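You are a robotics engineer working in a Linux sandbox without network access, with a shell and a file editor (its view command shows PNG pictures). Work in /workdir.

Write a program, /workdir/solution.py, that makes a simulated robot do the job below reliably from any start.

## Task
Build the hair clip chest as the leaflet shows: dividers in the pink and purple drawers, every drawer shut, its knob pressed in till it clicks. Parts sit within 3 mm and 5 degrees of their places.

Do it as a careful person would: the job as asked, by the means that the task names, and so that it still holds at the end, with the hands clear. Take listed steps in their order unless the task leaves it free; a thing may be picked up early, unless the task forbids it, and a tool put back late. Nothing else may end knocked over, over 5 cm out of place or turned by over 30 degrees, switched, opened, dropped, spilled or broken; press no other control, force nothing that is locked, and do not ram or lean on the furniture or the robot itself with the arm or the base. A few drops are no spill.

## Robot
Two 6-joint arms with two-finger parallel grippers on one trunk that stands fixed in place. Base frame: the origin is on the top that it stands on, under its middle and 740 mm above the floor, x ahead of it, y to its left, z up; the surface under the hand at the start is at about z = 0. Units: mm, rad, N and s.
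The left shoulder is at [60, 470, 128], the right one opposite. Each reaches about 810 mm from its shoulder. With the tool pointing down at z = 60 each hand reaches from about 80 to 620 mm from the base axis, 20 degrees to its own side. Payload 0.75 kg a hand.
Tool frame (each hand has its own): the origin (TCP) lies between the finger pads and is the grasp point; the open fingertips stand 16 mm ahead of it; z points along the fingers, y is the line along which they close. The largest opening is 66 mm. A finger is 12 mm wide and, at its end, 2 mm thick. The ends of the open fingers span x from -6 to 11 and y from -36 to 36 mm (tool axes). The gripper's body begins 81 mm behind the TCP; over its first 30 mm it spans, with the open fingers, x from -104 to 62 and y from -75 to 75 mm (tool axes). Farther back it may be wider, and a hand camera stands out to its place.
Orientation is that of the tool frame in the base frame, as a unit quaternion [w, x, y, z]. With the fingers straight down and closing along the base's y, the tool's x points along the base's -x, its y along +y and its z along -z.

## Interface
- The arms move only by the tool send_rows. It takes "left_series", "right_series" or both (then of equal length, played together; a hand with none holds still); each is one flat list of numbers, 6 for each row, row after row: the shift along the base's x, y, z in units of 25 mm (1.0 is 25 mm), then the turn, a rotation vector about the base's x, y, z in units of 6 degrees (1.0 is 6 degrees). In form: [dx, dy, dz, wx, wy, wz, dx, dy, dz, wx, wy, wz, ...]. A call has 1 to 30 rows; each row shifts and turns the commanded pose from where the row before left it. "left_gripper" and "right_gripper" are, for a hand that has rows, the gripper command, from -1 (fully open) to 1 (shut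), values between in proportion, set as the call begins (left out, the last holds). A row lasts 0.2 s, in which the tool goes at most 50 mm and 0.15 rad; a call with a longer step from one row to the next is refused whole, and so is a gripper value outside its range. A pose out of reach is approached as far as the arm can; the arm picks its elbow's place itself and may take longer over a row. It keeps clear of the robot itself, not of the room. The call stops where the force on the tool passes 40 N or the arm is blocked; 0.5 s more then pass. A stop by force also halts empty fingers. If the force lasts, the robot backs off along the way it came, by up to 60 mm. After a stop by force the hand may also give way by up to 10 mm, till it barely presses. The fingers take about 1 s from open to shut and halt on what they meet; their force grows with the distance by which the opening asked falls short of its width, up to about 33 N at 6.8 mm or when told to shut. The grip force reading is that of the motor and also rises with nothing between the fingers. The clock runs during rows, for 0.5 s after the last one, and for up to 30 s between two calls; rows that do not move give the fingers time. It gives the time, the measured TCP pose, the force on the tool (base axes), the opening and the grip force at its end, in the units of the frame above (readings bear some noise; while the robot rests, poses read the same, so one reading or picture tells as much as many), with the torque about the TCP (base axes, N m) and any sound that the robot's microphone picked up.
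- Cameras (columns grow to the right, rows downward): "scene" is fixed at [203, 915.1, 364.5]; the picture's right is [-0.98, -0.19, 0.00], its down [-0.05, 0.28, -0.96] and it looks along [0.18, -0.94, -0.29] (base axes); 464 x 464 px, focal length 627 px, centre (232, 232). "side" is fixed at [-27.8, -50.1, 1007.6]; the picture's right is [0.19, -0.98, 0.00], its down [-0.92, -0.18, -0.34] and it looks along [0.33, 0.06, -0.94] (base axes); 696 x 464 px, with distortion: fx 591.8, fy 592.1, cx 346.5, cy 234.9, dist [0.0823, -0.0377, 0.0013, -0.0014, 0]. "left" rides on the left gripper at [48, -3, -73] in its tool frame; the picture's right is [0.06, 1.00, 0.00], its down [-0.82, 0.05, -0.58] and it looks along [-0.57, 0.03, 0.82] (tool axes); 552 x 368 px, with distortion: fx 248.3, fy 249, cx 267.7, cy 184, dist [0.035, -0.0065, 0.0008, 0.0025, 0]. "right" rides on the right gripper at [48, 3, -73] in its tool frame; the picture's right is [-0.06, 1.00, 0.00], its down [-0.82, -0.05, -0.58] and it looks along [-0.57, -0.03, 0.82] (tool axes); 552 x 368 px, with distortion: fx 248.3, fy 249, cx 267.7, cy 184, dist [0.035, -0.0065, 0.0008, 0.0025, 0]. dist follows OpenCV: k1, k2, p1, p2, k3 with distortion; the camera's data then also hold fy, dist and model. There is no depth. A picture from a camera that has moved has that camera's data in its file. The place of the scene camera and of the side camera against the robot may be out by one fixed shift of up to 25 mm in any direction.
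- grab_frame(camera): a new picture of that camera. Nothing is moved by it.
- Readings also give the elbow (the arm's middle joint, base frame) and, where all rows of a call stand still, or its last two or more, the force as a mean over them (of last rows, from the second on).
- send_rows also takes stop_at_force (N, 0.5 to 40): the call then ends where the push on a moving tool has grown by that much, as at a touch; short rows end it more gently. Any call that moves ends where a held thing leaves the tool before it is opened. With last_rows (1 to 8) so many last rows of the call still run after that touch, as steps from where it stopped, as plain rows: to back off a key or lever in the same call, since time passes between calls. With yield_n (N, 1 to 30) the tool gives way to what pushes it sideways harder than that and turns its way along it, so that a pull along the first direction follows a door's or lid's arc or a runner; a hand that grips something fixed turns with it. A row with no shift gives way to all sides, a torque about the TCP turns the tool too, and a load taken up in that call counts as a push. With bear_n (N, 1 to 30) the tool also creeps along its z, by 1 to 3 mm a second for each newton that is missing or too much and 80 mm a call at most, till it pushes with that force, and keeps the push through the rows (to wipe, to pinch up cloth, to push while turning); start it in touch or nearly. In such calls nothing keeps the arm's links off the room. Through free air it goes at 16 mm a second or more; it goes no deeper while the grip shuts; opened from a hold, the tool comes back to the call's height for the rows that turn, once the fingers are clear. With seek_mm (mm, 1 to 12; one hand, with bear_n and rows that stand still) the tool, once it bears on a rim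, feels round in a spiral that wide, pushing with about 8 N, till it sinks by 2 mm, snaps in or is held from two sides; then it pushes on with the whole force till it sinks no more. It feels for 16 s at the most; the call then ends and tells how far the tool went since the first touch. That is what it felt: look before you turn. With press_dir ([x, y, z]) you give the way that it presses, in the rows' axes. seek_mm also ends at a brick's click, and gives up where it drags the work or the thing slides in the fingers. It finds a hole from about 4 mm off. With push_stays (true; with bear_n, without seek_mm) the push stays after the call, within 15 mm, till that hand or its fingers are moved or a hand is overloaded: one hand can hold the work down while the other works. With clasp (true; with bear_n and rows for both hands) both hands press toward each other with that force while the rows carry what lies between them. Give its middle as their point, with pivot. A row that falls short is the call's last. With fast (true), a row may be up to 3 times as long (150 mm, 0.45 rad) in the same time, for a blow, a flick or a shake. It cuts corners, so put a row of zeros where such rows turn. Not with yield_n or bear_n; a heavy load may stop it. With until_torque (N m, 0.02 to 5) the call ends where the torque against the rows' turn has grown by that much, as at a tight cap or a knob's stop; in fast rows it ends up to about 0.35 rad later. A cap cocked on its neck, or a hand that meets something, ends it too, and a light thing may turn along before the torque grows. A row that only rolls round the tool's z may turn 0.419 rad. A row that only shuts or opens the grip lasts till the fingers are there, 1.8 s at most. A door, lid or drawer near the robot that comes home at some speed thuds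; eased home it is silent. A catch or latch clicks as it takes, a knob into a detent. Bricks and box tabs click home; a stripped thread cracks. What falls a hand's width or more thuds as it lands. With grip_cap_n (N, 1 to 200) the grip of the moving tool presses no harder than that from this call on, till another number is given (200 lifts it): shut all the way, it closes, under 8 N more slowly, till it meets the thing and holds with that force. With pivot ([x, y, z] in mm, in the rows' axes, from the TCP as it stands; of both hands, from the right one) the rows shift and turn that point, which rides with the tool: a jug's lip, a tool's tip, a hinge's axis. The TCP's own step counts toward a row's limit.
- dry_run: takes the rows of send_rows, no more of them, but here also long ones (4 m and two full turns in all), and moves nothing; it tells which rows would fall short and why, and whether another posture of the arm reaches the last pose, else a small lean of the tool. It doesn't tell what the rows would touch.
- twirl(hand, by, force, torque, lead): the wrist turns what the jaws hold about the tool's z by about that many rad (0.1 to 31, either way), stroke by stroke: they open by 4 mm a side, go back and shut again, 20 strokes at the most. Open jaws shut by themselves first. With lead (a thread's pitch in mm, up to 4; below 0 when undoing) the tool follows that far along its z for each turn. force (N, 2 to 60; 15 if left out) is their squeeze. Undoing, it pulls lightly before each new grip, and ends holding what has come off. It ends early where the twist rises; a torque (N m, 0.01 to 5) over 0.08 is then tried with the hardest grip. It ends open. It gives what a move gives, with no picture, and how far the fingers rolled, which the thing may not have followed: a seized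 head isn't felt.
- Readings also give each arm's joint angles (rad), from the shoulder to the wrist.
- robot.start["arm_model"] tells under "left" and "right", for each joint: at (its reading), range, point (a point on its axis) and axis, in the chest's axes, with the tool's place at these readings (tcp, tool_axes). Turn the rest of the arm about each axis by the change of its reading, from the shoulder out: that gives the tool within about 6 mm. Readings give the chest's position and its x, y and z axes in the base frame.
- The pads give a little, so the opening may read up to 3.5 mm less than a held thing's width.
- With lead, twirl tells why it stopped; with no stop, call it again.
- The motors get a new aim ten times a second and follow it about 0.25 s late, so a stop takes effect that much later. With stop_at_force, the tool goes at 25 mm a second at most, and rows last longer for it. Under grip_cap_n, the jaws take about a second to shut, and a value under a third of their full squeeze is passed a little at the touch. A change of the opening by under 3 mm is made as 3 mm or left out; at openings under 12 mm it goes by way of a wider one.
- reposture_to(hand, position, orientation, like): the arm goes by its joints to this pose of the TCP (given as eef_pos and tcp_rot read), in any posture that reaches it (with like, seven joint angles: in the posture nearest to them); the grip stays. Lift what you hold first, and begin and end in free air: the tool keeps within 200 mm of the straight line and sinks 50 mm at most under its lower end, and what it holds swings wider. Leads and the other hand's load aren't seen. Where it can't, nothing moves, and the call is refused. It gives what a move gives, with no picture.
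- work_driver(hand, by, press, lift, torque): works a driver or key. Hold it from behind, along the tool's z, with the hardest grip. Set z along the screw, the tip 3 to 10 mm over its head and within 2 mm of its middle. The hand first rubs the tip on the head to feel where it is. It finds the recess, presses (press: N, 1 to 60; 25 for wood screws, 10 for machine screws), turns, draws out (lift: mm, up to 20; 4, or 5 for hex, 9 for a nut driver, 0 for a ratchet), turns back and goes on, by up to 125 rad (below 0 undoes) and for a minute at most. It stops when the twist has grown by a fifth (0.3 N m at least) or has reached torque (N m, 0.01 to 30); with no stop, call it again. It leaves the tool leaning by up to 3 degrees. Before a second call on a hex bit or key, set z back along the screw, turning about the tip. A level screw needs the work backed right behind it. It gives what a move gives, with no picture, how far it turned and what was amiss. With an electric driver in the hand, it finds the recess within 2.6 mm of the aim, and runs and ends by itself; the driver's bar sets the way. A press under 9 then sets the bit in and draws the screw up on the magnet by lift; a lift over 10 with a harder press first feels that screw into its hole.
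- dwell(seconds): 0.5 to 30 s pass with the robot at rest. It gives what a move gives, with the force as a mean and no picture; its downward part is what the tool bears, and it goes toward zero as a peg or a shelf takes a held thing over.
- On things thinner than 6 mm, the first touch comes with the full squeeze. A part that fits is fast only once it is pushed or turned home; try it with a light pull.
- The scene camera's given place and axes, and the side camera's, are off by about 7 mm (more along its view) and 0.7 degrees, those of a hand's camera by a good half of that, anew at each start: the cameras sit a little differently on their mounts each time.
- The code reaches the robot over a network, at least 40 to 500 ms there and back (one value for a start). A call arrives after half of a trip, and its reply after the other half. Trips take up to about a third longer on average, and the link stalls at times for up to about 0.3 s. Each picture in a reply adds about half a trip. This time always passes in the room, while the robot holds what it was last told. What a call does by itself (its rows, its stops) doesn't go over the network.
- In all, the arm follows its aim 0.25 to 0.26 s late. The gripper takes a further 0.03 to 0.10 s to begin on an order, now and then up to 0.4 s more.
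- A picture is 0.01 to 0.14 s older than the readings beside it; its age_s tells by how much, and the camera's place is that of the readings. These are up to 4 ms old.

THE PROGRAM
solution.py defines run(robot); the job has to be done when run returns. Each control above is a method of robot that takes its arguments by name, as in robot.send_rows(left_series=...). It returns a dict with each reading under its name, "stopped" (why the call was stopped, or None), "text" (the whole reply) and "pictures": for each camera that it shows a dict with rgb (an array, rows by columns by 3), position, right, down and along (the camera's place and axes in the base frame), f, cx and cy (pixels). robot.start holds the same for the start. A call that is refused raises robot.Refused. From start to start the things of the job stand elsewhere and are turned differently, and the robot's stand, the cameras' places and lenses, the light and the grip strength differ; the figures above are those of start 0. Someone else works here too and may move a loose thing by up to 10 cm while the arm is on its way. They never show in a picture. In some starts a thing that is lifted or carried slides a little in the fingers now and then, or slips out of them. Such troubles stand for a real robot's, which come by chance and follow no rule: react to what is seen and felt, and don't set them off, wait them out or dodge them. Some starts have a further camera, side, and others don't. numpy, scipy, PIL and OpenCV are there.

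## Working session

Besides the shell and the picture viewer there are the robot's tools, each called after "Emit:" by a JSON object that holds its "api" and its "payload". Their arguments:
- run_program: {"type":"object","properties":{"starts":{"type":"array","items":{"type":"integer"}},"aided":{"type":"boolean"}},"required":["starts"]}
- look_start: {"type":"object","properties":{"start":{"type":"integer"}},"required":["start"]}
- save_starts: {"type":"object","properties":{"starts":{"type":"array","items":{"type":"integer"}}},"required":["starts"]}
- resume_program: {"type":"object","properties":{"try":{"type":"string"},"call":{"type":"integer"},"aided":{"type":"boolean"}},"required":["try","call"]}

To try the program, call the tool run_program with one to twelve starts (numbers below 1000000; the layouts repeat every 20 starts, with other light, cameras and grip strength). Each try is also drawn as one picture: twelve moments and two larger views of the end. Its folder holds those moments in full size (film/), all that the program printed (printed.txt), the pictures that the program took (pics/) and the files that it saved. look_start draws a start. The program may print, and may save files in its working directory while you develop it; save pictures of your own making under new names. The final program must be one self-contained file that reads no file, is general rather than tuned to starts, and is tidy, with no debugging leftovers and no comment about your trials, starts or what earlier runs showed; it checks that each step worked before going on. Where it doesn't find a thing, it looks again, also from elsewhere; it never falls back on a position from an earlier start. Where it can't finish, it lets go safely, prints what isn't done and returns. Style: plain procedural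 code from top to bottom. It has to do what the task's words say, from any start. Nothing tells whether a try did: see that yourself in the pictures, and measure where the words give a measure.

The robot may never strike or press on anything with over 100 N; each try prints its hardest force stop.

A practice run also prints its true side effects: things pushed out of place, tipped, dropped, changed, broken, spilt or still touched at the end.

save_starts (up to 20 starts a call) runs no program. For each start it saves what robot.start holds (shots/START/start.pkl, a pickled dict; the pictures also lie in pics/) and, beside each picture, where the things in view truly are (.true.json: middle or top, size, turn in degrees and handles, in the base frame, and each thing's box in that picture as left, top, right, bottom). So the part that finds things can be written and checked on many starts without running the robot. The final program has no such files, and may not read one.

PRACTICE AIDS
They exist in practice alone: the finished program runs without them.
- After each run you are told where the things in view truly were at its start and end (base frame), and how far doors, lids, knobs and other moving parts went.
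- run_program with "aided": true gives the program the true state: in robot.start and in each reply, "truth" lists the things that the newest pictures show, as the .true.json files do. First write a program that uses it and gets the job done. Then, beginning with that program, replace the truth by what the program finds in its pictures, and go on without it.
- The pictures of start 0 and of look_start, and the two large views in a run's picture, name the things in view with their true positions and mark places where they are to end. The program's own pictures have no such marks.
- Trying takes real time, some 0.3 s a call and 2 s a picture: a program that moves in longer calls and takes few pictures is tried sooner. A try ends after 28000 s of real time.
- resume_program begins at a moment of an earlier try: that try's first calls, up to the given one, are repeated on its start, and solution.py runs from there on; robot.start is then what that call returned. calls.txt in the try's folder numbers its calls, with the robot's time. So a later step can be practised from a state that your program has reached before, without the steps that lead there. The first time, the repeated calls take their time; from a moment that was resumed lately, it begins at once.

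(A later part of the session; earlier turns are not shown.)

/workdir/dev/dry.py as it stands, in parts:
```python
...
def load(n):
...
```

Emit:
{"api": "run_program", "payload": {"starts": [294,295,296,297,298,299,300,301,302,303,304,305]}}

```text
start 294: the program ran to its end; ended at 1521 s after 680 calls; force stops 0; side effects: none; picture: runs/085_start294/film.png
truly, at the start (base frame, mm): clip chest base middle [371.0, 3.0, 32.0], turned 179.0 degrees; chest tier middle [307.0, 335.0, 27.0], turned -90.0 degrees; chest tier middle [439.0, 335.0, 27.0], turned -90.0 degrees; chest top middle [454.0, 178.0, 22.0], turned -90.0 degrees; purple chest drawer middle [437.0, -298.0, 21.0], turned -91.0 degrees; white drawer divider middle [366.0, 233.0, 19.0], turned 0.0 degrees; purple chest drawer middle [318.0, -211.0, 21.0], turned -91.0 degrees; white drawer divider middle [366.0, 198.0, 19.0], turned 0.0 degrees; green chest drawer middle [316.0, -383.0, 21.0], turned -91.0 degrees; green chest drawer middle [438.0, -212.0, 21.0], turned -91.0 degrees; pink chest drawer middle [317.0, -297.0, 21.0], turned -91.0 degrees; white drawer divider middle [366.0, 163.0, 19.0], turned 0.0 degrees; pink chest drawer middle [436.0, -384.0, 21.0], turned -91.0 degrees; white drawer divider middle [366.0, 128.0, 19.0], turned 0.0 degrees; drawer knob middle [275.0, 220.0, 16.0], turned 90.0 degrees; drawer knob middle [275.0, 180.0, 16.0], turned 90.0 degrees
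truly, at the end (base frame, mm): clip chest base middle [344.0, -6.0, 32.0], turned -93.0 degrees; chest tier middle [344.0, -5.0, 80.0], turned -93.0 degrees; chest tier middle [344.0, -5.0, 119.0], turned -92.0 degrees; chest top middle [344.0, -5.0, 153.0], turned -92.0 degrees; purple chest drawer middle [340.0, -37.0, 39.0], turned -93.0 degrees; white drawer divider middle [344.0, -37.0, 118.0], turned -92.0 degrees; purple chest drawer middle [343.0, 26.0, 39.0], turned -93.0 degrees; white drawer divider middle [347.0, 27.0, 118.0], turned -92.0 degrees; green chest drawer middle [340.0, -37.0, 78.0], turned -92.0 degrees; green chest drawer middle [343.0, 27.0, 78.0], turned -92.0 degrees; pink chest drawer middle [343.0, 26.0, 117.0], turned -92.0 degrees; white drawer divider middle [343.0, -37.0, 40.0], turned -93.0 degrees; pink chest drawer middle [340.0, -37.0, 117.0], turned -92.0 degrees; white drawer divider middle [346.0, 26.0, 40.0], turned -93.0 degrees; drawer knob middle [291.0, 28.0, 117.0], turned -92.0 degrees; drawer knob middle [288.0, -35.0, 78.0], turned 88.0 degrees

start 295: the program ran to its end; ended at 1340 s after 709 calls; force stops 0; side effects: none; picture: runs/085_start295/film.png
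truly, at the start (base frame, mm): clip chest base middle [375.0, 14.0, 32.0], turned -23.0 degrees; chest tier middle [307.0, 385.0, 27.0], turned -90.0 degrees; chest tier middle [439.0, 385.0, 27.0], turned -90.0 degrees; chest top middle [454.0, 228.0, 22.0], turned -90.0 degrees; purple chest drawer middle [425.0, -235.0, 21.0], turned -91.0 degrees; white drawer divider middle [366.0, 283.0, 19.0], turned 0.0 degrees; purple chest drawer middle [307.0, -147.0, 21.0], turned -91.0 degrees; white drawer divider middle [366.0, 248.0, 19.0], turned 0.0 degrees; green chest drawer middle [304.0, -319.0, 21.0], turned -91.0 degrees; green chest drawer middle [427.0, -149.0, 21.0], turned -91.0 degrees; pink chest drawer middle [305.0, -233.0, 21.0], turned -91.0 degrees; white drawer divider middle [366.0, 213.0, 19.0], turned 0.0 degrees; pink chest drawer middle [424.0, -321.0, 21.0], turned -91.0 degrees; white drawer divider middle [366.0, 178.0, 19.0], turned 0.0 degrees; drawer knob middle [275.0, 270.0, 16.0], turned 90.0 degrees; drawer knob middle [275.0, 230.0, 16.0], turned 90.0 degrees
truly, at the end (base frame, mm): clip chest base middle [343.0, 3.0, 32.0], turned -89.0 degrees; chest tier middle [343.0, 3.0, 80.0], turned -89.0 degrees; chest tier middle [343.0, 3.0, 119.0], turned -89.0 degrees; chest top middle [342.0, 3.0, 153.0], turned -89.0 degrees; purple chest drawer middle [341.0, -29.0, 39.0], turned -88.0 degrees; white drawer divider middle [344.0, -28.0, 118.0], turned 92.0 degrees; purple chest drawer middle [340.0, 35.0, 39.0], turned -88.0 degrees; green chest drawer middle [341.0, -28.0, 78.0], turned -89.0 degrees; green chest drawer middle [340.0, 35.0, 78.0], turned -89.0 degrees; pink chest drawer middle [340.0, 35.0, 117.0], turned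 -89.0 degrees; pink chest drawer middle [341.0, -28.0, 117.0], turned -89.0 degrees; white drawer divider middle [343.0, 35.0, 40.0], turned 92.0 degrees; drawer knob middle [289.0, -29.0, 117.0], turned -89.0 degrees; drawer knob middle [289.0, -30.0, 78.0], turned -89.0 degrees; drawer knob middle [289.0, -30.0, 39.0], turned 92.0 degrees; drawer knob middle [288.0, 34.0, 117.0], turned 91.0 degrees

start 296: the program ran to its end; ended at 1628 s after 737 calls; force stops 0; side effects: none; picture: runs/085_start296/film.png
truly, at the start (base frame, mm): clip chest base middle [407.0, 51.0, 32.0], turned -2.0 degrees; chest tier middle [307.0, 385.0, 27.0], turned -90.0 degrees; chest tier middle [439.0, 385.0, 27.0], turned -90.0 degrees; chest top middle [454.0, 228.0, 22.0], turned -90.0 degrees; purple chest drawer middle [432.0, -260.0, 21.0], turned -91.0 degrees; white drawer divider middle [366.0, 283.0, 19.0], turned 0.0 degrees; purple chest drawer middle [313.0, -173.0, 21.0], turned -91.0 degrees; white drawer divider middle [366.0, 248.0, 19.0], turned 0.0 degrees; green chest drawer middle [311.0, -345.0, 21.0], turned -91.0 degrees; green chest drawer middle [433.0, -174.0, 21.0], turned -91.0 degrees; pink chest drawer middle [312.0, -259.0, 21.0], turned -91.0 degrees; white drawer divider middle [366.0, 213.0, 19.0], turned 0.0 degrees; pink chest drawer middle [431.0, -346.0, 21.0], turned -91.0 degrees; white drawer divider middle [366.0, 178.0, 19.0], turned 0.0 degrees; drawer knob middle [275.0, 270.0, 16.0], turned 90.0 degrees; drawer knob middle [275.0, 230.0, 16.0], turned 90.0 degrees
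truly, at the end (base frame, mm): clip chest base middle [337.0, 1.0, 32.0], turned -89.0 degrees; chest tier middle [337.0, 1.0, 80.0], turned -89.0 degrees; chest tier middle [337.0, 1.0, 119.0], turned -89.0 degrees; chest top middle [336.0, 1.0, 153.0], turned -89.0 degrees; purple chest drawer middle [336.0, -30.0, 39.0], turned -89.0 degrees; white drawer divider middle [338.0, -30.0, 118.0], turned 90.0 degrees; purple chest drawer middle [335.0, 33.0, 39.0], turned -88.0 degrees; white drawer divider middle [337.0, 32.0, 118.0], turned -89.0 degrees; green chest drawer middle [335.0, -30.0, 78.0], turned -89.0 degrees; green chest drawer middle [334.0, 33.0, 78.0], turned -89.0 degrees; pink chest drawer middle [334.0, 32.0, 117.0], turned -89.0 degrees; white drawer divider middle [339.0, -30.0, 40.0], turned -89.0 degrees; pink chest drawer middle [335.0, -30.0, 117.0], turned -89.0 degrees; white drawer divider middle [337.0, 33.0, 40.0], turned 92.0 degrees; drawer knob middle [283.0, -31.0, 117.0], turned 91.0 degrees; drawer knob middle [283.0, -31.0, 78.0], turned -89.0 degrees

start 297: the program ran to its end; ended at 1365 s after 731 calls; force stops 0; side effects: none; picture: runs/085_start297/film.png
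truly, at the start (base frame, mm): clip chest base middle [402.0, -74.0, 32.0], turned -100.0 degrees; chest tier middle [307.0, 285.0, 27.0], turned -90.0 degrees; chest tier middle [439.0, 285.0, 27.0], turned -90.0 degrees; chest top middle [454.0, 128.0, 22.0], turned -90.0 degrees; purple chest drawer middle [430.0, -373.0, 21.0], turned -89.0 degrees; white drawer divider middle [366.0, 183.0, 19.0], turned 0.0 degrees; purple chest drawer middle [308.0, -290.0, 21.0], turned -89.0 degrees; white drawer divider middle [366.0, 148.0, 19.0], turned 0.0 degrees; green chest drawer middle [312.0, -461.0, 21.0], turned -89.0 degrees; green chest drawer middle [428.0, -287.0, 21.0], turned -89.0 degrees; pink chest drawer middle [310.0, -376.0, 21.0], turned -89.0 degrees; white drawer divider middle [366.0, 113.0, 19.0], turned 0.0 degrees; pink chest drawer middle [432.0, -459.0, 21.0], turned -89.0 degrees; white drawer divider middle [366.0, 78.0, 19.0], turned 0.0 degrees; drawer knob middle [275.0, 170.0, 16.0], turned 90.0 degrees; drawer knob middle [275.0, 130.0, 16.0], turned 90.0 degrees
truly, at the end (base frame, mm): clip chest base middle [336.0, -54.0, 32.0], turned -105.0 degrees; chest tier middle [335.0, -55.0, 80.0], turned -105.0 degrees; chest tier middle [335.0, -55.0, 119.0], turned -105.0 degrees; chest top middle [334.0, -55.0, 153.0], turned -105.0 degrees; purple chest drawer middle [325.0, -84.0, 39.0], turned -105.0 degrees; white drawer divider middle [327.0, -85.0, 118.0], turned 74.0 degrees; purple chest drawer middle [342.0, -24.0, 39.0], turned -105.0 degrees; white drawer divider middle [344.0, -25.0, 118.0], turned 75.0 degrees; green chest drawer middle [325.0, -85.0, 78.0], turned -106.0 degrees; green chest drawer middle [341.0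, -23.0, 78.0], turned -105.0 degrees; pink chest drawer middle [341.0, -24.0, 117.0], turned -105.0 degrees; white drawer divider middle [328.0, -85.0, 40.0], turned 75.0 degrees; pink chest drawer middle [324.0, -85.0, 117.0], turned -106.0 degrees; white drawer divider middle [344.0, -24.0, 40.0], turned 75.0 degrees; drawer knob middle [291.0, -11.0, 117.0], turned -105.0 degrees; drawer knob middle [275.0, -71.0, 78.0], turned -106.0 degrees

start 298: the program ran to its end; ended at 1309 s after 708 calls; force stops 0; side effects: none; picture: runs/085_start298/film.png
truly, at the start (base frame, mm): clip chest base middle [360.0, 8.0, 32.0], turned -154.0 degrees; chest tier middle [307.0, 385.0, 27.0], turned -90.0 degrees; chest tier middle [439.0, 385.0, 27.0], turned -90.0 degrees; chest top middle [454.0, 228.0, 22.0], turned -90.0 degrees; purple chest drawer middle [431.0, -245.0, 21.0], turned -86.0 degrees; white drawer divider middle [366.0, 283.0, 19.0], turned 0.0 degrees; purple chest drawer middle [304.0, -169.0, 21.0], turned -86.0 degrees; white drawer divider middle [366.0, 248.0, 19.0], turned 0.0 degrees; green chest drawer middle [318.0, -340.0, 21.0], turned -86.0 degrees; green chest drawer middle [424.0, -159.0, 21.0], turned -86.0 degrees; pink chest drawer middle [311.0, -254.0, 21.0], turned -86.0 degrees; white drawer divider middle [366.0, 213.0, 19.0], turned 0.0 degrees; pink chest drawer middle [438.0, -331.0, 21.0], turned -86.0 degrees; white drawer divider middle [366.0, 178.0, 19.0], turned 0.0 degrees; drawer knob middle [275.0, 270.0, 16.0], turned 90.0 degrees; drawer knob middle [275.0, 230.0, 16.0], turned 90.0 degrees
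truly, at the end (base frame, mm): clip chest base middle [345.0, -2.0, 32.0], turned -90.0 degrees; chest tier middle [346.0, -1.0, 80.0], turned -90.0 degrees; chest tier middle [346.0, -1.0, 119.0], turned -90.0 degrees; chest top middle [346.0, -1.0, 153.0], turned -90.0 degrees; purple chest drawer middle [343.0, -33.0, 39.0], turned -89.0 degrees; white drawer divider middle [347.0, -32.0, 118.0], turned -90.0 degrees; purple chest drawer middle [343.0, 30.0, 39.0], turned -90.0 degrees; white drawer divider middle [346.0, 31.0, 118.0], turned -90.0 degrees; green chest drawer middle [343.0, -33.0, 78.0], turned -90.0 degrees; green chest drawer middle [343.0, 30.0, 78.0], turned -90.0 degrees; pink chest drawer middle [344.0, 31.0, 117.0], turned -90.0 degrees; pink chest drawer middle [344.0, -33.0, 117.0], turned -90.0 degrees; drawer knob middle [292.0, -33.0, 117.0], turned 90.0 degrees; drawer knob middle [291.0, -33.0, 78.0], turned 90.0 degrees; drawer knob middle [291.0, -34.0, 39.0], turned -89.0 degrees; drawer knob middle [292.0, 30.0, 117.0], turned -90.0 degrees
Trouble: stopped in row 6 (right hand): the held thing left the tool; the commanded pose is now the measured one
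Trouble: stopped in row 8 (right hand): the held thing left the tool; the commanded pose is now the measured one

start 299: the program ran to its end; ended at 1507 s after 663 calls; force stops 0; side effects: none; picture: runs/085_start299/film.png
truly, at the start (base frame, mm): clip chest base middle [398.0, 28.0, 32.0], turned -96.0 degrees; chest tier middle [307.0, 385.0, 27.0], turned -90.0 degrees; chest tier middle [439.0, 385.0, 27.0], turned -90.0 degrees; chest top middle [454.0, 228.0, 22.0], turned -90.0 degrees; purple chest drawer middle [434.0, -237.0, 21.0], turned -88.0 degrees; white drawer divider middle [366.0, 283.0, 19.0], turned 0.0 degrees; purple chest drawer middle [312.0, -155.0, 21.0], turned -88.0 degrees; white drawer divider middle [366.0, 248.0, 19.0], turned 0.0 degrees; green chest drawer middle [317.0, -327.0, 21.0], turned -88.0 degrees; green chest drawer middle [432.0, -151.0, 21.0], turned -88.0 degrees; pink chest drawer middle [314.0, -241.0, 21.0], turned -88.0 degrees; white drawer divider middle [366.0, 213.0, 19.0], turned 0.0 degrees; pink chest drawer middle [437.0, -323.0, 21.0], turned -88.0 degrees; white drawer divider middle [366.0, 178.0, 19.0], turned 0.0 degrees; drawer knob middle [275.0, 270.0, 16.0], turned 90.0 degrees; drawer knob middle [275.0, 230.0, 16.0], turned 90.0 degrees
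truly, at the end (base frame, mm): clip chest base middle [354.0, 2.0, 32.0], turned -89.0 degrees; chest tier middle [354.0, 1.0, 80.0], turned -89.0 degrees; chest tier middle [355.0, 1.0, 119.0], turned -89.0 degrees; chest top middle [354.0, 1.0, 153.0], turned -88.0 degrees; purple chest drawer middle [353.0, -30.0, 39.0], turned -88.0 degrees; white drawer divider middle [357.0, -30.0, 118.0], turned -88.0 degrees; purple chest drawer middle [351.0, 33.0, 39.0], turned -89.0 degrees; white drawer divider middle [354.0, 33.0, 118.0], turned 92.0 degrees; green chest drawer middle [353.0, -30.0, 78.0], turned -88.0 degrees; green chest drawer middle [351.0, 33.0, 78.0], turned -88.0 degrees; pink chest drawer middle [352.0, 33.0, 117.0], turned -88.0 degrees; white drawer divider middle [356.0, -29.0, 40.0], turned 92.0 degrees; pink chest drawer middle [353.0, -31.0, 117.0], turned -88.0 degrees; white drawer divider middle [354.0, 33.0, 40.0], turned -88.0 degrees; drawer knob middle [301.0, -32.0, 117.0], turned 92.0 degrees; drawer knob middle [299.0, 32.0, 78.0], turned -88.0 degrees
Trouble: green 2 is not where it was

start 300: the program ran to its end; ended at 1338 s after 657 calls; force stops 0; side effects: none; picture: runs/085_start300/film.png
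truly, at the start (base frame, mm): clip chest base middle [416.0, 26.0, 32.0], turned 11.0 degrees; chest tier middle [307.0, 385.0, 27.0], turned -90.0 degrees; chest tier middle [439.0, 385.0, 27.0], turned -90.0 degrees; chest top middle [454.0, 228.0, 22.0], turned -90.0 degrees; purple chest drawer middle [428.0, -230.0, 21.0], turned -90.0 degrees; white drawer divider middle [366.0, 283.0, 19.0], turned 0.0 degrees; purple chest drawer middle [308.0, -144.0, 21.0], turned -90.0 degrees; white drawer divider middle [366.0, 248.0, 19.0], turned 0.0 degrees; green chest drawer middle [308.0, -316.0, 21.0], turned -90.0 degrees; green chest drawer middle [428.0, -144.0, 21.0], turned -90.0 degrees; pink chest drawer middle [308.0, -230.0, 21.0], turned -90.0 degrees; white drawer divider middle [366.0, 213.0, 19.0], turned 0.0 degrees; pink chest drawer middle [428.0, -316.0, 21.0], turned -90.0 degrees; white drawer divider middle [366.0, 178.0, 19.0], turned 0.0 degrees; drawer knob middle [275.0, 270.0, 16.0], turned 90.0 degrees; drawer knob middle [275.0, 230.0, 16.0], turned 90.0 degrees
truly, at the end (base frame, mm): clip chest base middle [350.0, -3.0, 32.0], turned -90.0 degrees; chest tier middle [350.0, -3.0, 80.0], turned -90.0 degrees; chest tier middle [350.0, -2.0, 119.0], turned -90.0 degrees; chest top middle [351.0, -2.0, 153.0], turned -90.0 degrees; purple chest drawer middle [347.0, -34.0, 39.0], turned -90.0 degrees; purple chest drawer middle [347.0, 29.0, 39.0], turned -90.0 degrees; white drawer divider middle [351.0, 29.0, 118.0], turned 89.0 degrees; green chest drawer middle [348.0, -34.0, 78.0], turned -90.0 degrees; green chest drawer middle [348.0, 29.0, 78.0], turned -90.0 degrees; pink chest drawer middle [348.0, 29.0, 117.0],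 turned -90.0 degrees; white drawer divider middle [350.0, 28.0, 40.0], turned 90.0 degrees; pink chest drawer middle [348.0, -34.0, 117.0], turned -90.0 degrees; white drawer divider middle [350.0, -34.0, 40.0], turned 90.0 degrees; drawer knob middle [296.0, -34.0, 117.0], turned 90.0 degrees; drawer knob middle [296.0, -34.0, 78.0], turned -90.0 degrees; drawer knob middle [295.0, -34.0, 39.0], turned 90.0 degrees

start 301: the program ran to its end; ended at 1499 s after 768 calls; force stops 0; side effects: none; picture: runs/085_start301/film.png
truly, at the start (base frame, mm): clip chest base middle [383.0, 27.0, 32.0], turned -76.0 degrees; chest tier middle [307.0, 385.0, 27.0], turned -90.0 degrees; chest tier middle [439.0, 385.0, 27.0], turned -90.0 degrees; chest top middle [454.0, 228.0, 22.0], turned -90.0 degrees; purple chest drawer middle [431.0, -227.0, 21.0], turned -89.0 degrees; white drawer divider middle [366.0, 283.0, 19.0], turned 0.0 degrees; purple chest drawer middle [309.0, -143.0, 21.0], turned -89.0 degrees; white drawer divider middle [366.0, 248.0, 19.0], turned 0.0 degrees; green chest drawer middle [312.0, -315.0, 21.0], turned -89.0 degrees; green chest drawer middle [429.0, -141.0, 21.0], turned -89.0 degrees; pink chest drawer middle [311.0, -229.0, 21.0], turned -89.0 degrees; white drawer divider middle [366.0, 213.0, 19.0], turned 0.0 degrees; pink chest drawer middle [432.0, -313.0, 21.0], turned -89.0 degrees; white drawer divider middle [366.0, 178.0, 19.0], turned 0.0 degrees; drawer knob middle [275.0, 270.0, 16.0], turned 90.0 degrees; drawer knob middle [275.0, 230.0, 16.0], turned 90.0 degrees
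truly, at the end (base frame, mm): clip chest base middle [347.0, 1.0, 32.0], turned -90.0 degrees; chest tier middle [347.0, 1.0, 80.0], turned -90.0 degrees; chest tier middle [347.0, 2.0, 119.0], turned -90.0 degrees; chest top middle [347.0, 2.0, 153.0], turned -90.0 degrees; purple chest drawer middle [345.0, -30.0, 39.0], turned -90.0 degrees; white drawer divider middle [348.0, -30.0, 118.0], turned 91.0 degrees; purple chest drawer middle [344.0, 33.0, 39.0], turned -90.0 degrees; white drawer divider middle [348.0, 34.0, 118.0], turned 91.0 degrees; green chest drawer middle [345.0, -30.0, 78.0], turned -90.0 degrees; green chest drawer middle [345.0, 33.0, 78.0], turned -90.0 degrees; pink chest drawer middle [345.0, 33.0, 117.0], turned -89.0 degrees; white drawer divider middle [348.0, -30.0, 40.0], turned -90.0 degrees; pink chest drawer middle [345.0, -30.0, 117.0], turned -89.0 degrees; white drawer divider middle [347.0, 33.0, 40.0], turned -90.0 degrees; drawer knob middle [293.0, -31.0, 117.0], turned 91.0 degrees; drawer knob middle [293.0, -30.0, 78.0], turned 90.0 degrees

start 302: the program ran to its end; ended at 1282 s after 680 calls; force stops 0; side effects: none; picture: runs/085_start302/film.png
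truly, at the start (base frame, mm): clip chest base middle [370.0, 22.0, 32.0], turned -113.0 degrees; chest tier middle [307.0, 385.0, 27.0], turned -90.0 degrees; chest tier middle [439.0, 385.0, 27.0], turned -90.0 degrees; chest top middle [454.0, 228.0, 22.0], turned -90.0 degrees; purple chest drawer middle [439.0, -238.0, 21.0], turned -90.0 degrees; white drawer divider middle [366.0, 283.0, 19.0], turned 0.0 degrees; purple chest drawer middle [319.0, -152.0, 21.0], turned -90.0 degrees; white drawer divider middle [366.0, 248.0, 19.0], turned 0.0 degrees; green chest drawer middle [319.0, -324.0, 21.0], turned -90.0 degrees; green chest drawer middle [439.0, -152.0, 21.0], turned -90.0 degrees; pink chest drawer middle [319.0, -238.0, 21.0], turned -90.0 degrees; white drawer divider middle [366.0, 213.0, 19.0], turned 0.0 degrees; pink chest drawer middle [439.0, -324.0, 21.0], turned -90.0 degrees; white drawer divider middle [366.0, 178.0, 19.0], turned 0.0 degrees; drawer knob middle [275.0, 270.0, 16.0], turned 90.0 degrees; drawer knob middle [275.0, 230.0, 16.0], turned 90.0 degrees
truly, at the end (base frame, mm): clip chest base middle [349.0, -2.0, 32.0], turned -91.0 degrees; chest tier middle [350.0, -2.0, 80.0], turned -91.0 degrees; chest tier middle [350.0, -1.0, 119.0], turned -91.0 degrees; chest top middle [350.0, -1.0, 153.0], turned -91.0 degrees; purple chest drawer middle [346.0, -33.0, 39.0], turned -91.0 degrees; white drawer divider middle [350.0, -33.0, 118.0], turned 89.0 degrees; purple chest drawer middle [348.0, 30.0, 39.0], turned -91.0 degrees; white drawer divider middle [351.0, 31.0, 118.0], turned -90.0 degrees; green chest drawer middle [347.0, -33.0, 78.0], turned -91.0 degrees; green chest drawer middle [348.0, 30.0, 78.0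], turned -91.0 degrees; pink chest drawer middle [348.0, 30.0, 117.0], turned -91.0 degrees; white drawer divider middle [351.0, 30.0, 40.0], turned 89.0 degrees; pink chest drawer middle [347.0, -33.0, 117.0], turned -91.0 degrees; white drawer divider middle [349.0, -33.0, 40.0], turned 89.0 degrees; drawer knob middle [296.0, 31.0, 117.0], turned -91.0 degrees; drawer knob middle [296.0, 30.0, 78.0], turned -91.0 degrees

start 303: the program ran to its end; ended at 1406 s after 675 calls; force stops 0; side effects: none; picture: runs/085_start303/film.png
truly, at the start (base frame, mm): clip chest base middle [403.0, 18.0, 32.0], turned -83.0 degrees; chest tier middle [307.0, 385.0, 27.0], turned -90.0 degrees; chest tier middle [439.0, 385.0, 27.0], turned -90.0 degrees; chest top middle [454.0, 228.0, 22.0], turned -90.0 degrees; purple chest drawer middle [426.0, -240.0, 21.0], turned -95.0 degrees; white drawer divider middle [366.0, 283.0, 19.0], turned 0.0 degrees; purple chest drawer middle [314.0, -144.0, 21.0], turned -95.0 degrees; white drawer divider middle [366.0, 248.0, 19.0], turned 0.0 degrees; green chest drawer middle [299.0, -316.0, 21.0], turned -95.0 degrees; green chest drawer middle [434.0, -155.0, 21.0], turned -95.0 degrees; pink chest drawer middle [307.0, -230.0, 21.0], turned -95.0 degrees; white drawer divider middle [366.0, 213.0, 19.0], turned 0.0 degrees; pink chest drawer middle [419.0, -326.0, 21.0], turned -95.0 degrees; white drawer divider middle [366.0, 178.0, 19.0], turned 0.0 degrees; drawer knob middle [275.0, 270.0, 16.0], turned 90.0 degrees; drawer knob middle [275.0, 230.0, 16.0], turned 90.0 degrees
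truly, at the end (base frame, mm): clip chest base middle [346.0, -5.0, 32.0], turned -91.0 degrees; chest tier middle [347.0, -5.0, 80.0], turned -91.0 degrees; chest tier middle [347.0, -5.0, 119.0], turned -91.0 degrees; chest top middle [347.0, -5.0, 153.0], turned -91.0 degrees; purple chest drawer middle [343.0, -37.0, 39.0], turned -90.0 degrees; white drawer divider middle [347.0, -37.0, 118.0], turned 90.0 degrees; purple chest drawer middle [344.0, 26.0, 39.0], turned -90.0 degrees; white drawer divider middle [348.0, 27.0, 118.0], turned -91.0 degrees; green chest drawer middle [344.0, -36.0, 78.0], turned -91.0 degrees; green chest drawer middle [344.0, 27.0, 78.0], turned -90.0 degrees; pink chest drawer middle [345.0, 27.0, 117.0], turned -90.0 degrees; white drawer divider middle [346.0, -36.0, 40.0], turned -90.0 degrees; pink chest drawer middle [344.0, -37.0, 117.0], turned -90.0 degrees; white drawer divider middle [348.0, 26.0, 40.0], turned -90.0 degrees; drawer knob middle [292.0, -36.0, 117.0], turned 90.0 degrees; drawer knob middle [292.0, -36.0, 78.0], turned 89.0 degrees
Trouble: base is not where it was

start 304: the program ran to its end; ended at 1401 s after 756 calls; force stops 0; side effects: none; picture: runs/085_start304/film.png
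truly, at the start (base frame, mm): clip chest base middle [401.0, 36.0, 32.0], turned -166.0 degrees; chest tier middle [307.0, 385.0, 27.0], turned -90.0 degrees; chest tier middle [439.0, 385.0, 27.0], turned -90.0 degrees; chest top middle [454.0, 228.0, 22.0], turned -90.0 degrees; purple chest drawer middle [435.0, -258.0, 21.0], turned -88.0 degrees; white drawer divider middle [366.0, 283.0, 19.0], turned 0.0 degrees; purple chest drawer middle [313.0, -176.0, 21.0], turned -88.0 degrees; white drawer divider middle [366.0, 248.0, 19.0], turned 0.0 degrees; green chest drawer middle [318.0, -348.0, 21.0], turned -88.0 degrees; green chest drawer middle [432.0, -172.0, 21.0], turned -88.0 degrees; pink chest drawer middle [315.0, -262.0, 21.0], turned -88.0 degrees; white drawer divider middle [366.0, 213.0, 19.0], turned 0.0 degrees; pink chest drawer middle [438.0, -344.0, 21.0], turned -88.0 degrees; white drawer divider middle [366.0, 178.0, 19.0], turned 0.0 degrees; drawer knob middle [275.0, 270.0, 16.0], turned 90.0 degrees; drawer knob middle [275.0, 230.0, 16.0], turned 90.0 degrees
truly, at the end (base frame, mm): clip chest base middle [351.0, -1.0, 32.0], turned -92.0 degrees; chest tier middle [352.0, -1.0, 80.0], turned -92.0 degrees; chest tier middle [352.0, -2.0, 119.0], turned -92.0 degrees; chest top middle [352.0, -2.0, 153.0], turned -92.0 degrees; purple chest drawer middle [348.0, -32.0, 39.0], turned -91.0 degrees; white drawer divider middle [352.0, -33.0, 118.0], turned 88.0 degrees; purple chest drawer middle [350.0, 31.0, 39.0], turned -91.0 degrees; white drawer divider middle [353.0, 31.0, 118.0], turned 89.0 degrees; green chest drawer middle [348.0, -32.0, 78.0], turned -92.0 degrees; green chest drawer middle [349.0, 30.0, 78.0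], turned -91.0 degrees; pink chest drawer middle [350.0, 30.0, 117.0], turned -91.0 degrees; white drawer divider middle [351.0, -32.0, 40.0], turned 88.0 degrees; pink chest drawer middle [349.0, -33.0, 117.0], turned -91.0 degrees; drawer knob middle [297.0, -31.0, 117.0], turned -91.0 degrees; drawer knob middle [296.0, -31.0, 39.0], turned -91.0 degrees; drawer knob middle [299.0, 32.0, 117.0], turned -91.0 degrees

start 305: the program ran to its end; ended at 1116 s after 571 calls; force stops 0; side effects: none; picture: runs/085_start305/film.png
truly, at the start (base frame, mm): clip chest base middle [362.0, 29.0, 32.0], turned -142.0 degrees; chest tier middle [307.0, 385.0, 27.0], turned -90.0 degrees; chest tier middle [439.0, 385.0, 27.0], turned -90.0 degrees; chest top middle [454.0, 228.0, 22.0], turned -90.0 degrees; purple chest drawer middle [434.0, -249.0, 21.0], turned -87.0 degrees; white drawer divider middle [366.0, 283.0, 19.0], turned 0.0 degrees; purple chest drawer middle [309.0, -170.0, 21.0], turned -87.0 degrees; white drawer divider middle [366.0, 248.0, 19.0], turned 0.0 degrees; green chest drawer middle [319.0, -342.0, 21.0], turned -87.0 degrees; green chest drawer middle [429.0, -163.0, 21.0], turned -87.0 degrees; pink chest drawer middle [314.0, -256.0, 21.0], turned -87.0 degrees; white drawer divider middle [366.0, 213.0, 19.0], turned 0.0 degrees; pink chest drawer middle [438.0, -335.0, 21.0], turned -87.0 degrees; white drawer divider middle [366.0, 178.0, 19.0], turned 0.0 degrees; drawer knob middle [275.0, 270.0, 16.0], turned 90.0 degrees; drawer knob middle [275.0, 230.0, 16.0], turned 90.0 degrees
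truly, at the end (base frame, mm): clip chest base middle [354.0, -2.0, 32.0], turned -90.0 degrees; chest tier middle [354.0, -2.0, 80.0], turned -90.0 degrees; chest tier middle [508.0, 293.0, 43.0], turned -94.0 degrees; chest top middle [454.0, 228.0, 22.0], turned -90.0 degrees; purple chest drawer middle [352.0, -34.0, 39.0], turned -90.0 degrees; white drawer divider middle [366.0, 283.0, 19.0], turned 0.0 degrees; purple chest drawer middle [351.0, 30.0, 39.0], turned -90.0 degrees; white drawer divider middle [366.0, 248.0, 19.0], turned 0.0 degrees; green chest drawer middle [352.0, -34.0, 78.0], turned -90.0 degrees; green chest drawer middle [352.0, 29.0, 78.0], turned -90.0 degrees; pink chest drawer middle [314.0, -256.0, 21.0], turned -87.0 degrees; pink chest drawer middle [438.0, -335.0, 21.0], turned -87.0 degrees; white drawer divider middle [354.0, 30.0, 40.0], turned 90.0 degrees; drawer knob middle [275.0, 270.0, 16.0], turned 90.0 degrees; drawer knob middle [275.0, 230.0, 16.0], turned 90.0 degrees; drawer knob middle [275.0, 190.0, 16.0], turned 90.0 degrees
Trouble: stopped in row 12 (left hand): the held thing left the tool; the commanded pose is now the measured one
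Trouble: tier 2 is not where it was
Trouble: tier 2 is not where it was
Trouble: tier 2 is not where it was
Trouble: tier 2 is not where it was
Trouble: tier 2 is not where it was
Trouble: tier 2 is not where it was
Not done: second tier, pink drawers, their dividers, top, knobs
```

```bash
cd /workdir; python3 - <<'E'
import glob,os,re
from PIL import Image,ImageDraw
def last(p): return sorted(glob.glob(p),key=lambda f:[int(x) for x in re.findall(r'\d+',os.path.basename(f))])[-1]
S=range(294,306)
sheet=Image.new('RGB',(4*400,3*330))
sheet2=Image.new('RGB',(4*400,3*267))
for k,s in enumerate(S):
    f=last('runs/085_start%d/film/*'%s);im=Image.open(f).convert('RGB')
    if k==0:print(f,im.size,sorted(os.listdir('runs/085_start%d/film'%s)))
    w,h=im.size
    sheet.paste(im.resize((400,330)),(k%4*400,k//4*330));ImageDraw.Draw(sheet).text((k%4*400+4,k//4*330+4),str(s),fill='yellow')
    im=Image.open(last('runs/085_start%d/pics/*_left.png'%s)).convert('RGB')
    sheet2.paste(im.resize((400,267)),(k%4*400,k//4*267));ImageDraw.Draw(sheet2).text((k%4*400+4,k//4*267+4),str(s),fill='yellow')
sheet.save('v/end085.png');sheet2.save('v/end085b.png')
E
ls runs/085_start305/pics | grep png | sort -n | tail -60 | tr '\n' ' '; grep -n "left the tool" runs/085_start305/calls.txt | head
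```

```text
runs/085_start294/film/11_1521s.png (640, 400) ['00_0s.png', '01_59s.png', '02_124s.png', '03_175s.png', '04_242s.png', '05_341s.png', '06_526s.png', '07_728s.png', '08_902s.png', '09_1062s.png', '10_1309s.png', '11_1521s.png']
475_right.png 478_left.png 480_left.png 482_left.png 484_left.png 486_left.png 488_left.png 491_right.png 493_right.png 495_right.png 499_left.png 501_left.png 503_left.png 505_left.png 507_left.png 509_left.png 511_left.png 513_left.png 516_right.png 518_right.png 520_right.png 524_left.png 526_left.png 528_left.png 530_left.png 532_left.png 534_left.png 536_left.png 544_right.png 545_right.png 550_left.png 552_left.png 554_left.png 556_left.png 558_left.png 560_left.png 562_left.png 564_left.png 566_left.png 568_left.png 570_left.png 572_left.png 574_left.png 583_right.png 584_right.png 588_left.png 590_left.png 592_left.png 594_left.png 596_left.png 598_left.png 601_right.png 603_right.png 606_right.png 609_left.png 611_left.png 613_left.png 615_left.png 618_left.png 620_left.png 
```

View /workdir/v/end085b.png

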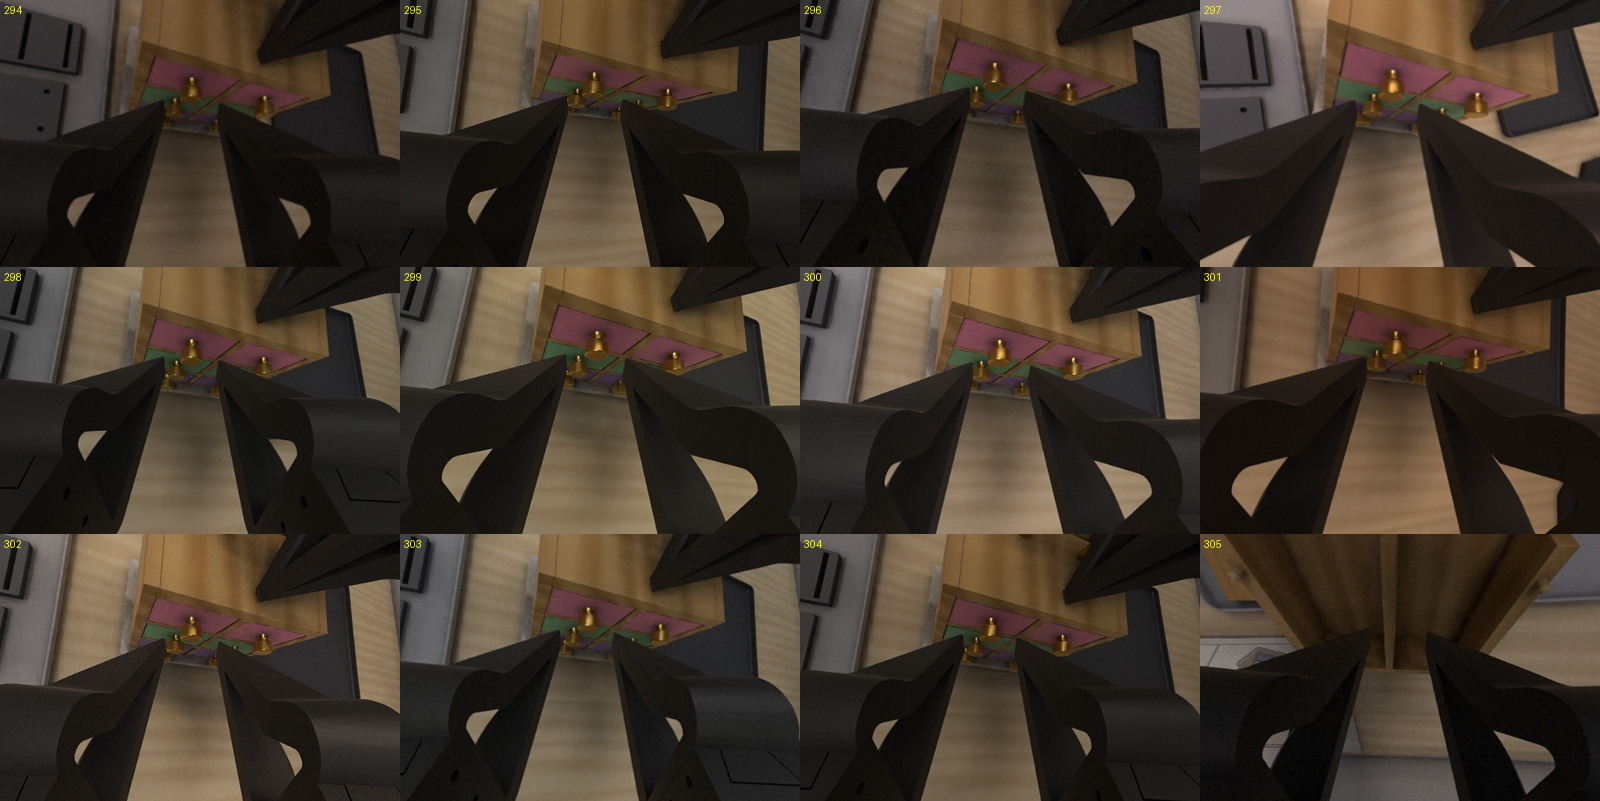

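View /workdir/runs/085_start305/film.png

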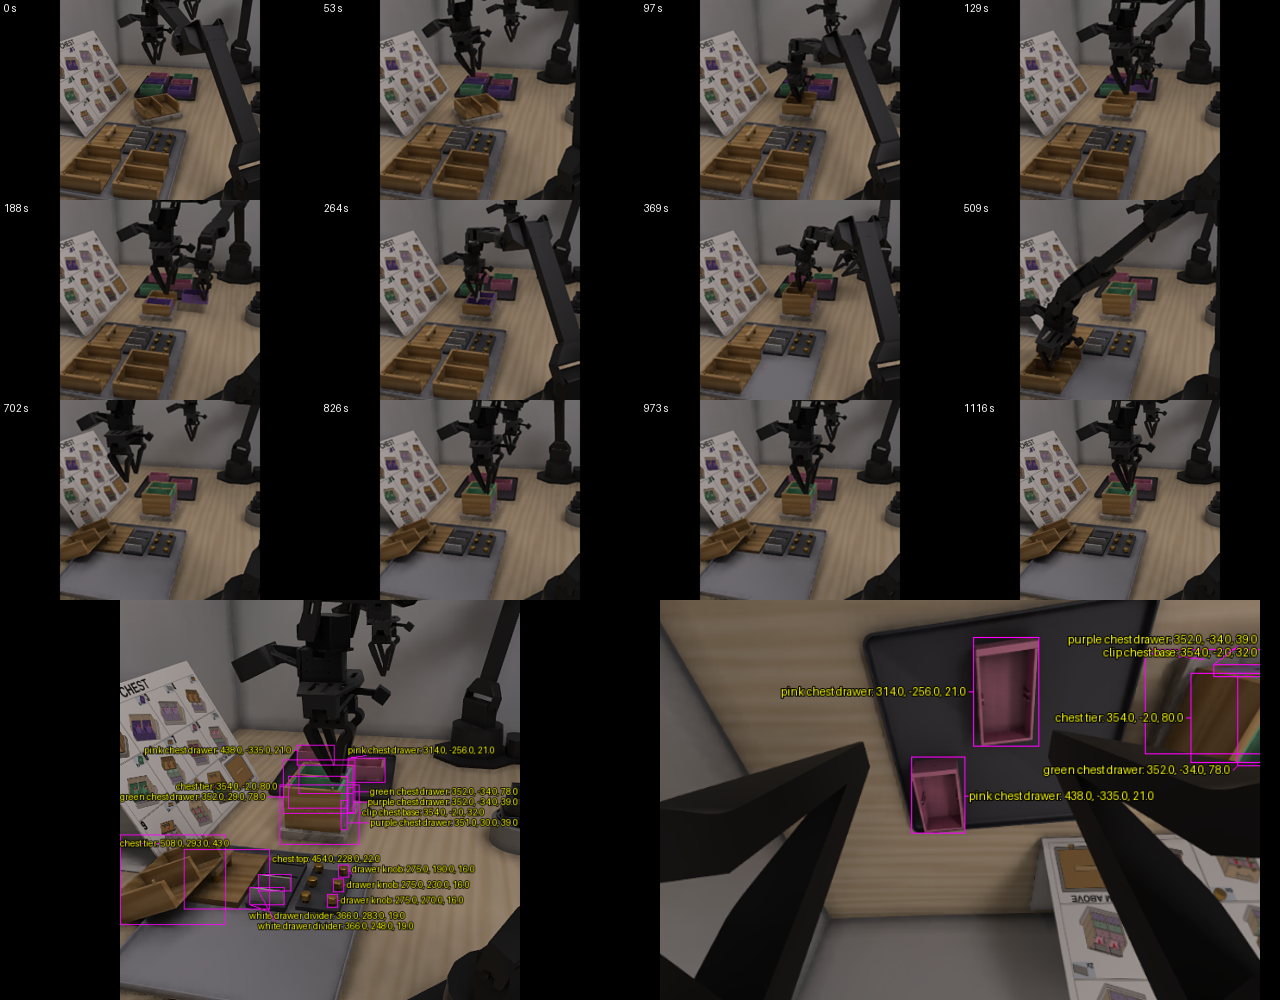

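View /workdir/v/end085.png

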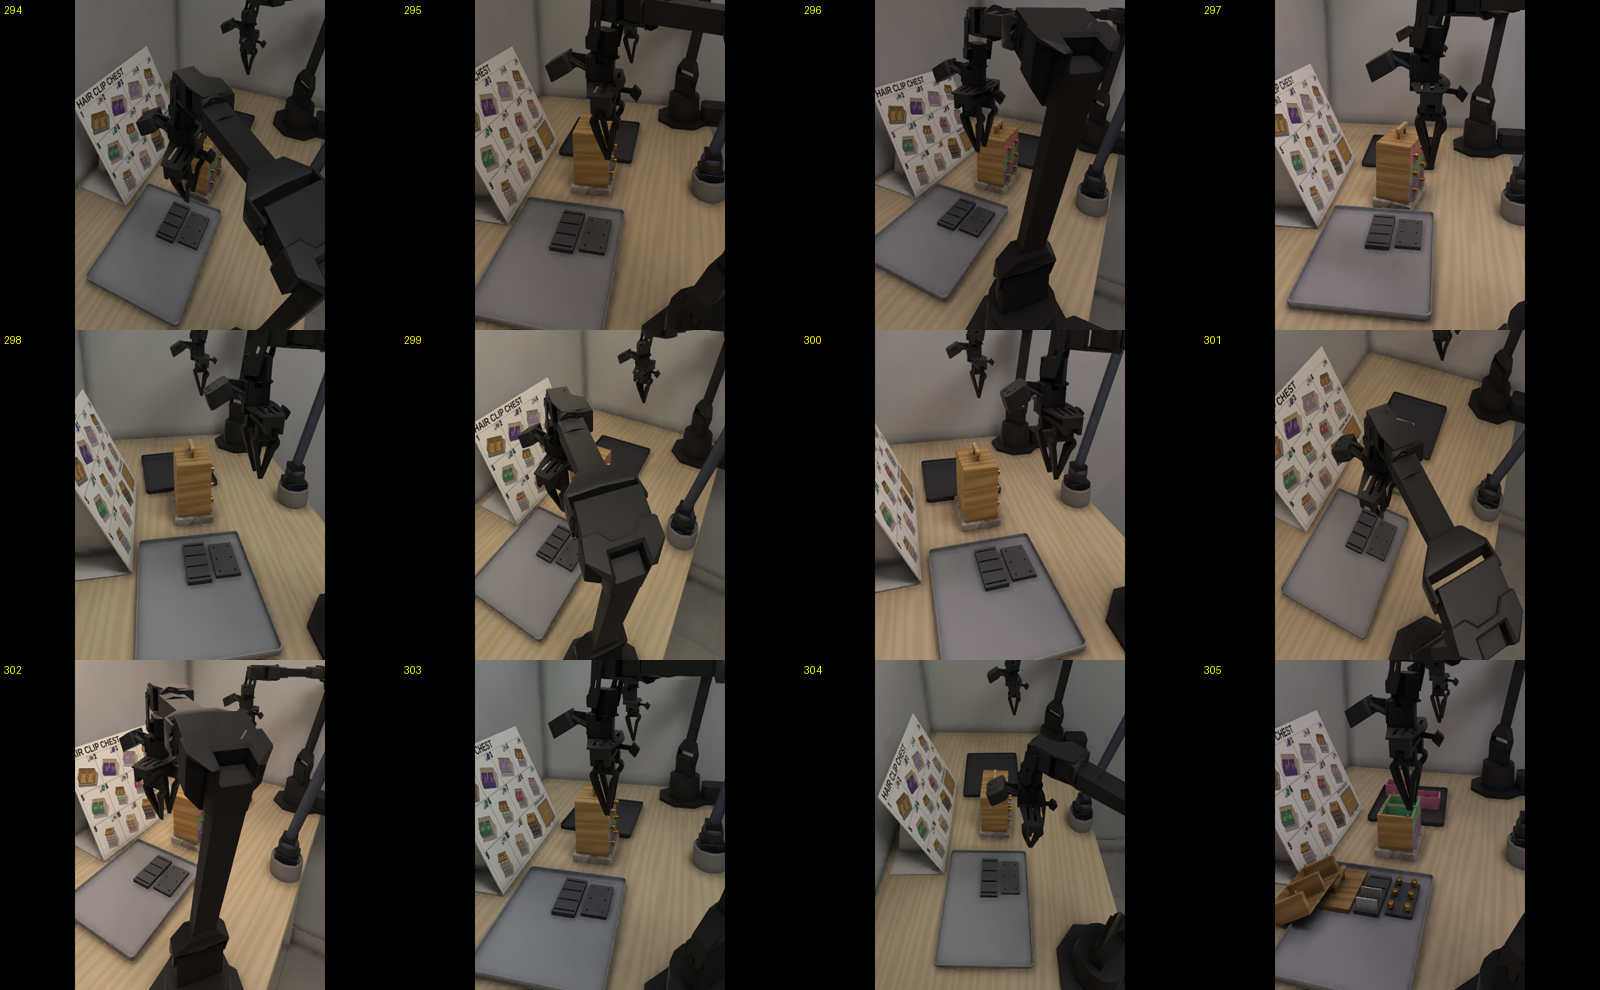

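```bash
cd /workdir; python3 - <<'E'
import glob,os,re,json
from PIL import Image,ImageDraw
F=sorted(glob.glob('runs/085_start305/pics/*_left.png'),key=lambda f:int(os.path.basename(f).split('_')[0]))
for f in F:
    n=int(os.path.basename(f).split('_')[0])
    if n>280:
        j=json.load(open(f[:-3]+'json'))
        if j['position'][2]<215: print(n,[round(x) for x in j['position']],[round(x,2) for x in j['along']],[round(x,2) for x in j['right']])
E
tail -32 runs/085_start305/calls.txt | cut -c1-110
```

```text
300 [344, 378, 158] [0.85, 0.0, -0.52] [-0.03, 1.0, -0.05]
303 [356, 380, 121] [0.85, 0.0, -0.52] [-0.03, 1.0, -0.04]
350 [465, 306, 185] [0.61, -0.1, -0.78] [0.05, 0.99, -0.08]
352 [464, 307, 199] [0.61, -0.09, -0.79] [0.05, 1.0, -0.08]
356 [465, 305, 147] [0.6, -0.11, -0.79] [0.06, 0.99, -0.09]
358 [465, 305, 161] [0.6, -0.11, -0.79] [0.06, 0.99, -0.09]
385 [467, 307, 186] [0.62, -0.11, -0.78] [0.06, 0.99, -0.1]
388 [465, 306, 146] [0.6, -0.11, -0.79] [0.06, 0.99, -0.09]
390 [466, 305, 161] [0.6, -0.11, -0.79] [0.06, 0.99, -0.09]
447 [418, 291, 140] [0.84, -0.05, -0.53] [0.04, 1.0, -0.04]
449 [418, 291, 154] [0.84, -0.05, -0.54] [0.04, 1.0, -0.04]
534 [438, 296, 154] [0.78, -0.08, -0.62] [0.05, 1.0, -0.06]
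536 [437, 296, 170] [0.78, -0.08, -0.62] [0.05, 1.0, -0.06]
572 [444, 297, 164] [0.74, -0.09, -0.67] [0.05, 1.0, -0.07]
574 [444, 296, 179] [0.74, -0.09, -0.66] [0.05, 1.0, -0.07]
615 [467, 304, 187] [0.61, -0.11, -0.78] [0.06, 0.99, -0.09]
618 [466, 303, 146] [0.6, -0.1, -0.79] [0.06, 1.0, -0.08]
620 [467, 303, 161] [0.6, -0.1, -0.79] [0.06, 1.0, -0.08]
540 1058.7 s send_rows
541 1058.7 s grab_frame
542 1062.4 s send_rows
543 1062.4 s grab_frame
544 1066.7 s send_rows
545 1066.8 s grab_frame
546 1072.1 s send_rows
547 1074.7 s send_rows
548 1074.8 s grab_frame
549 1078.1 s send_rows
550 1078.1 s grab_frame
551 1081.8 s send_rows
552 1081.9 s grab_frame
553 1086.1 s send_rows
554 1088.7 s send_rows
555 1088.8 s grab_frame
556 1092.4 s send_rows
557 1092.4 s grab_frame
558 1097.2 s send_rows
559 1097.2 s grab_frame
560 1101.4 s send_rows
561 1101.5 s grab_frame
562 1103.3 s send_rows
563 1105.3 s send_rows
564 1105.4 s grab_frame
565 1107.2 s send_rows
566 1107.3 s grab_frame
567 1109.2 s send_rows
568 1109.9 s reposture_to
569 1111.5 s send_rows
570 1112.3 s reposture_to
571 1116.3 s send_rows
```

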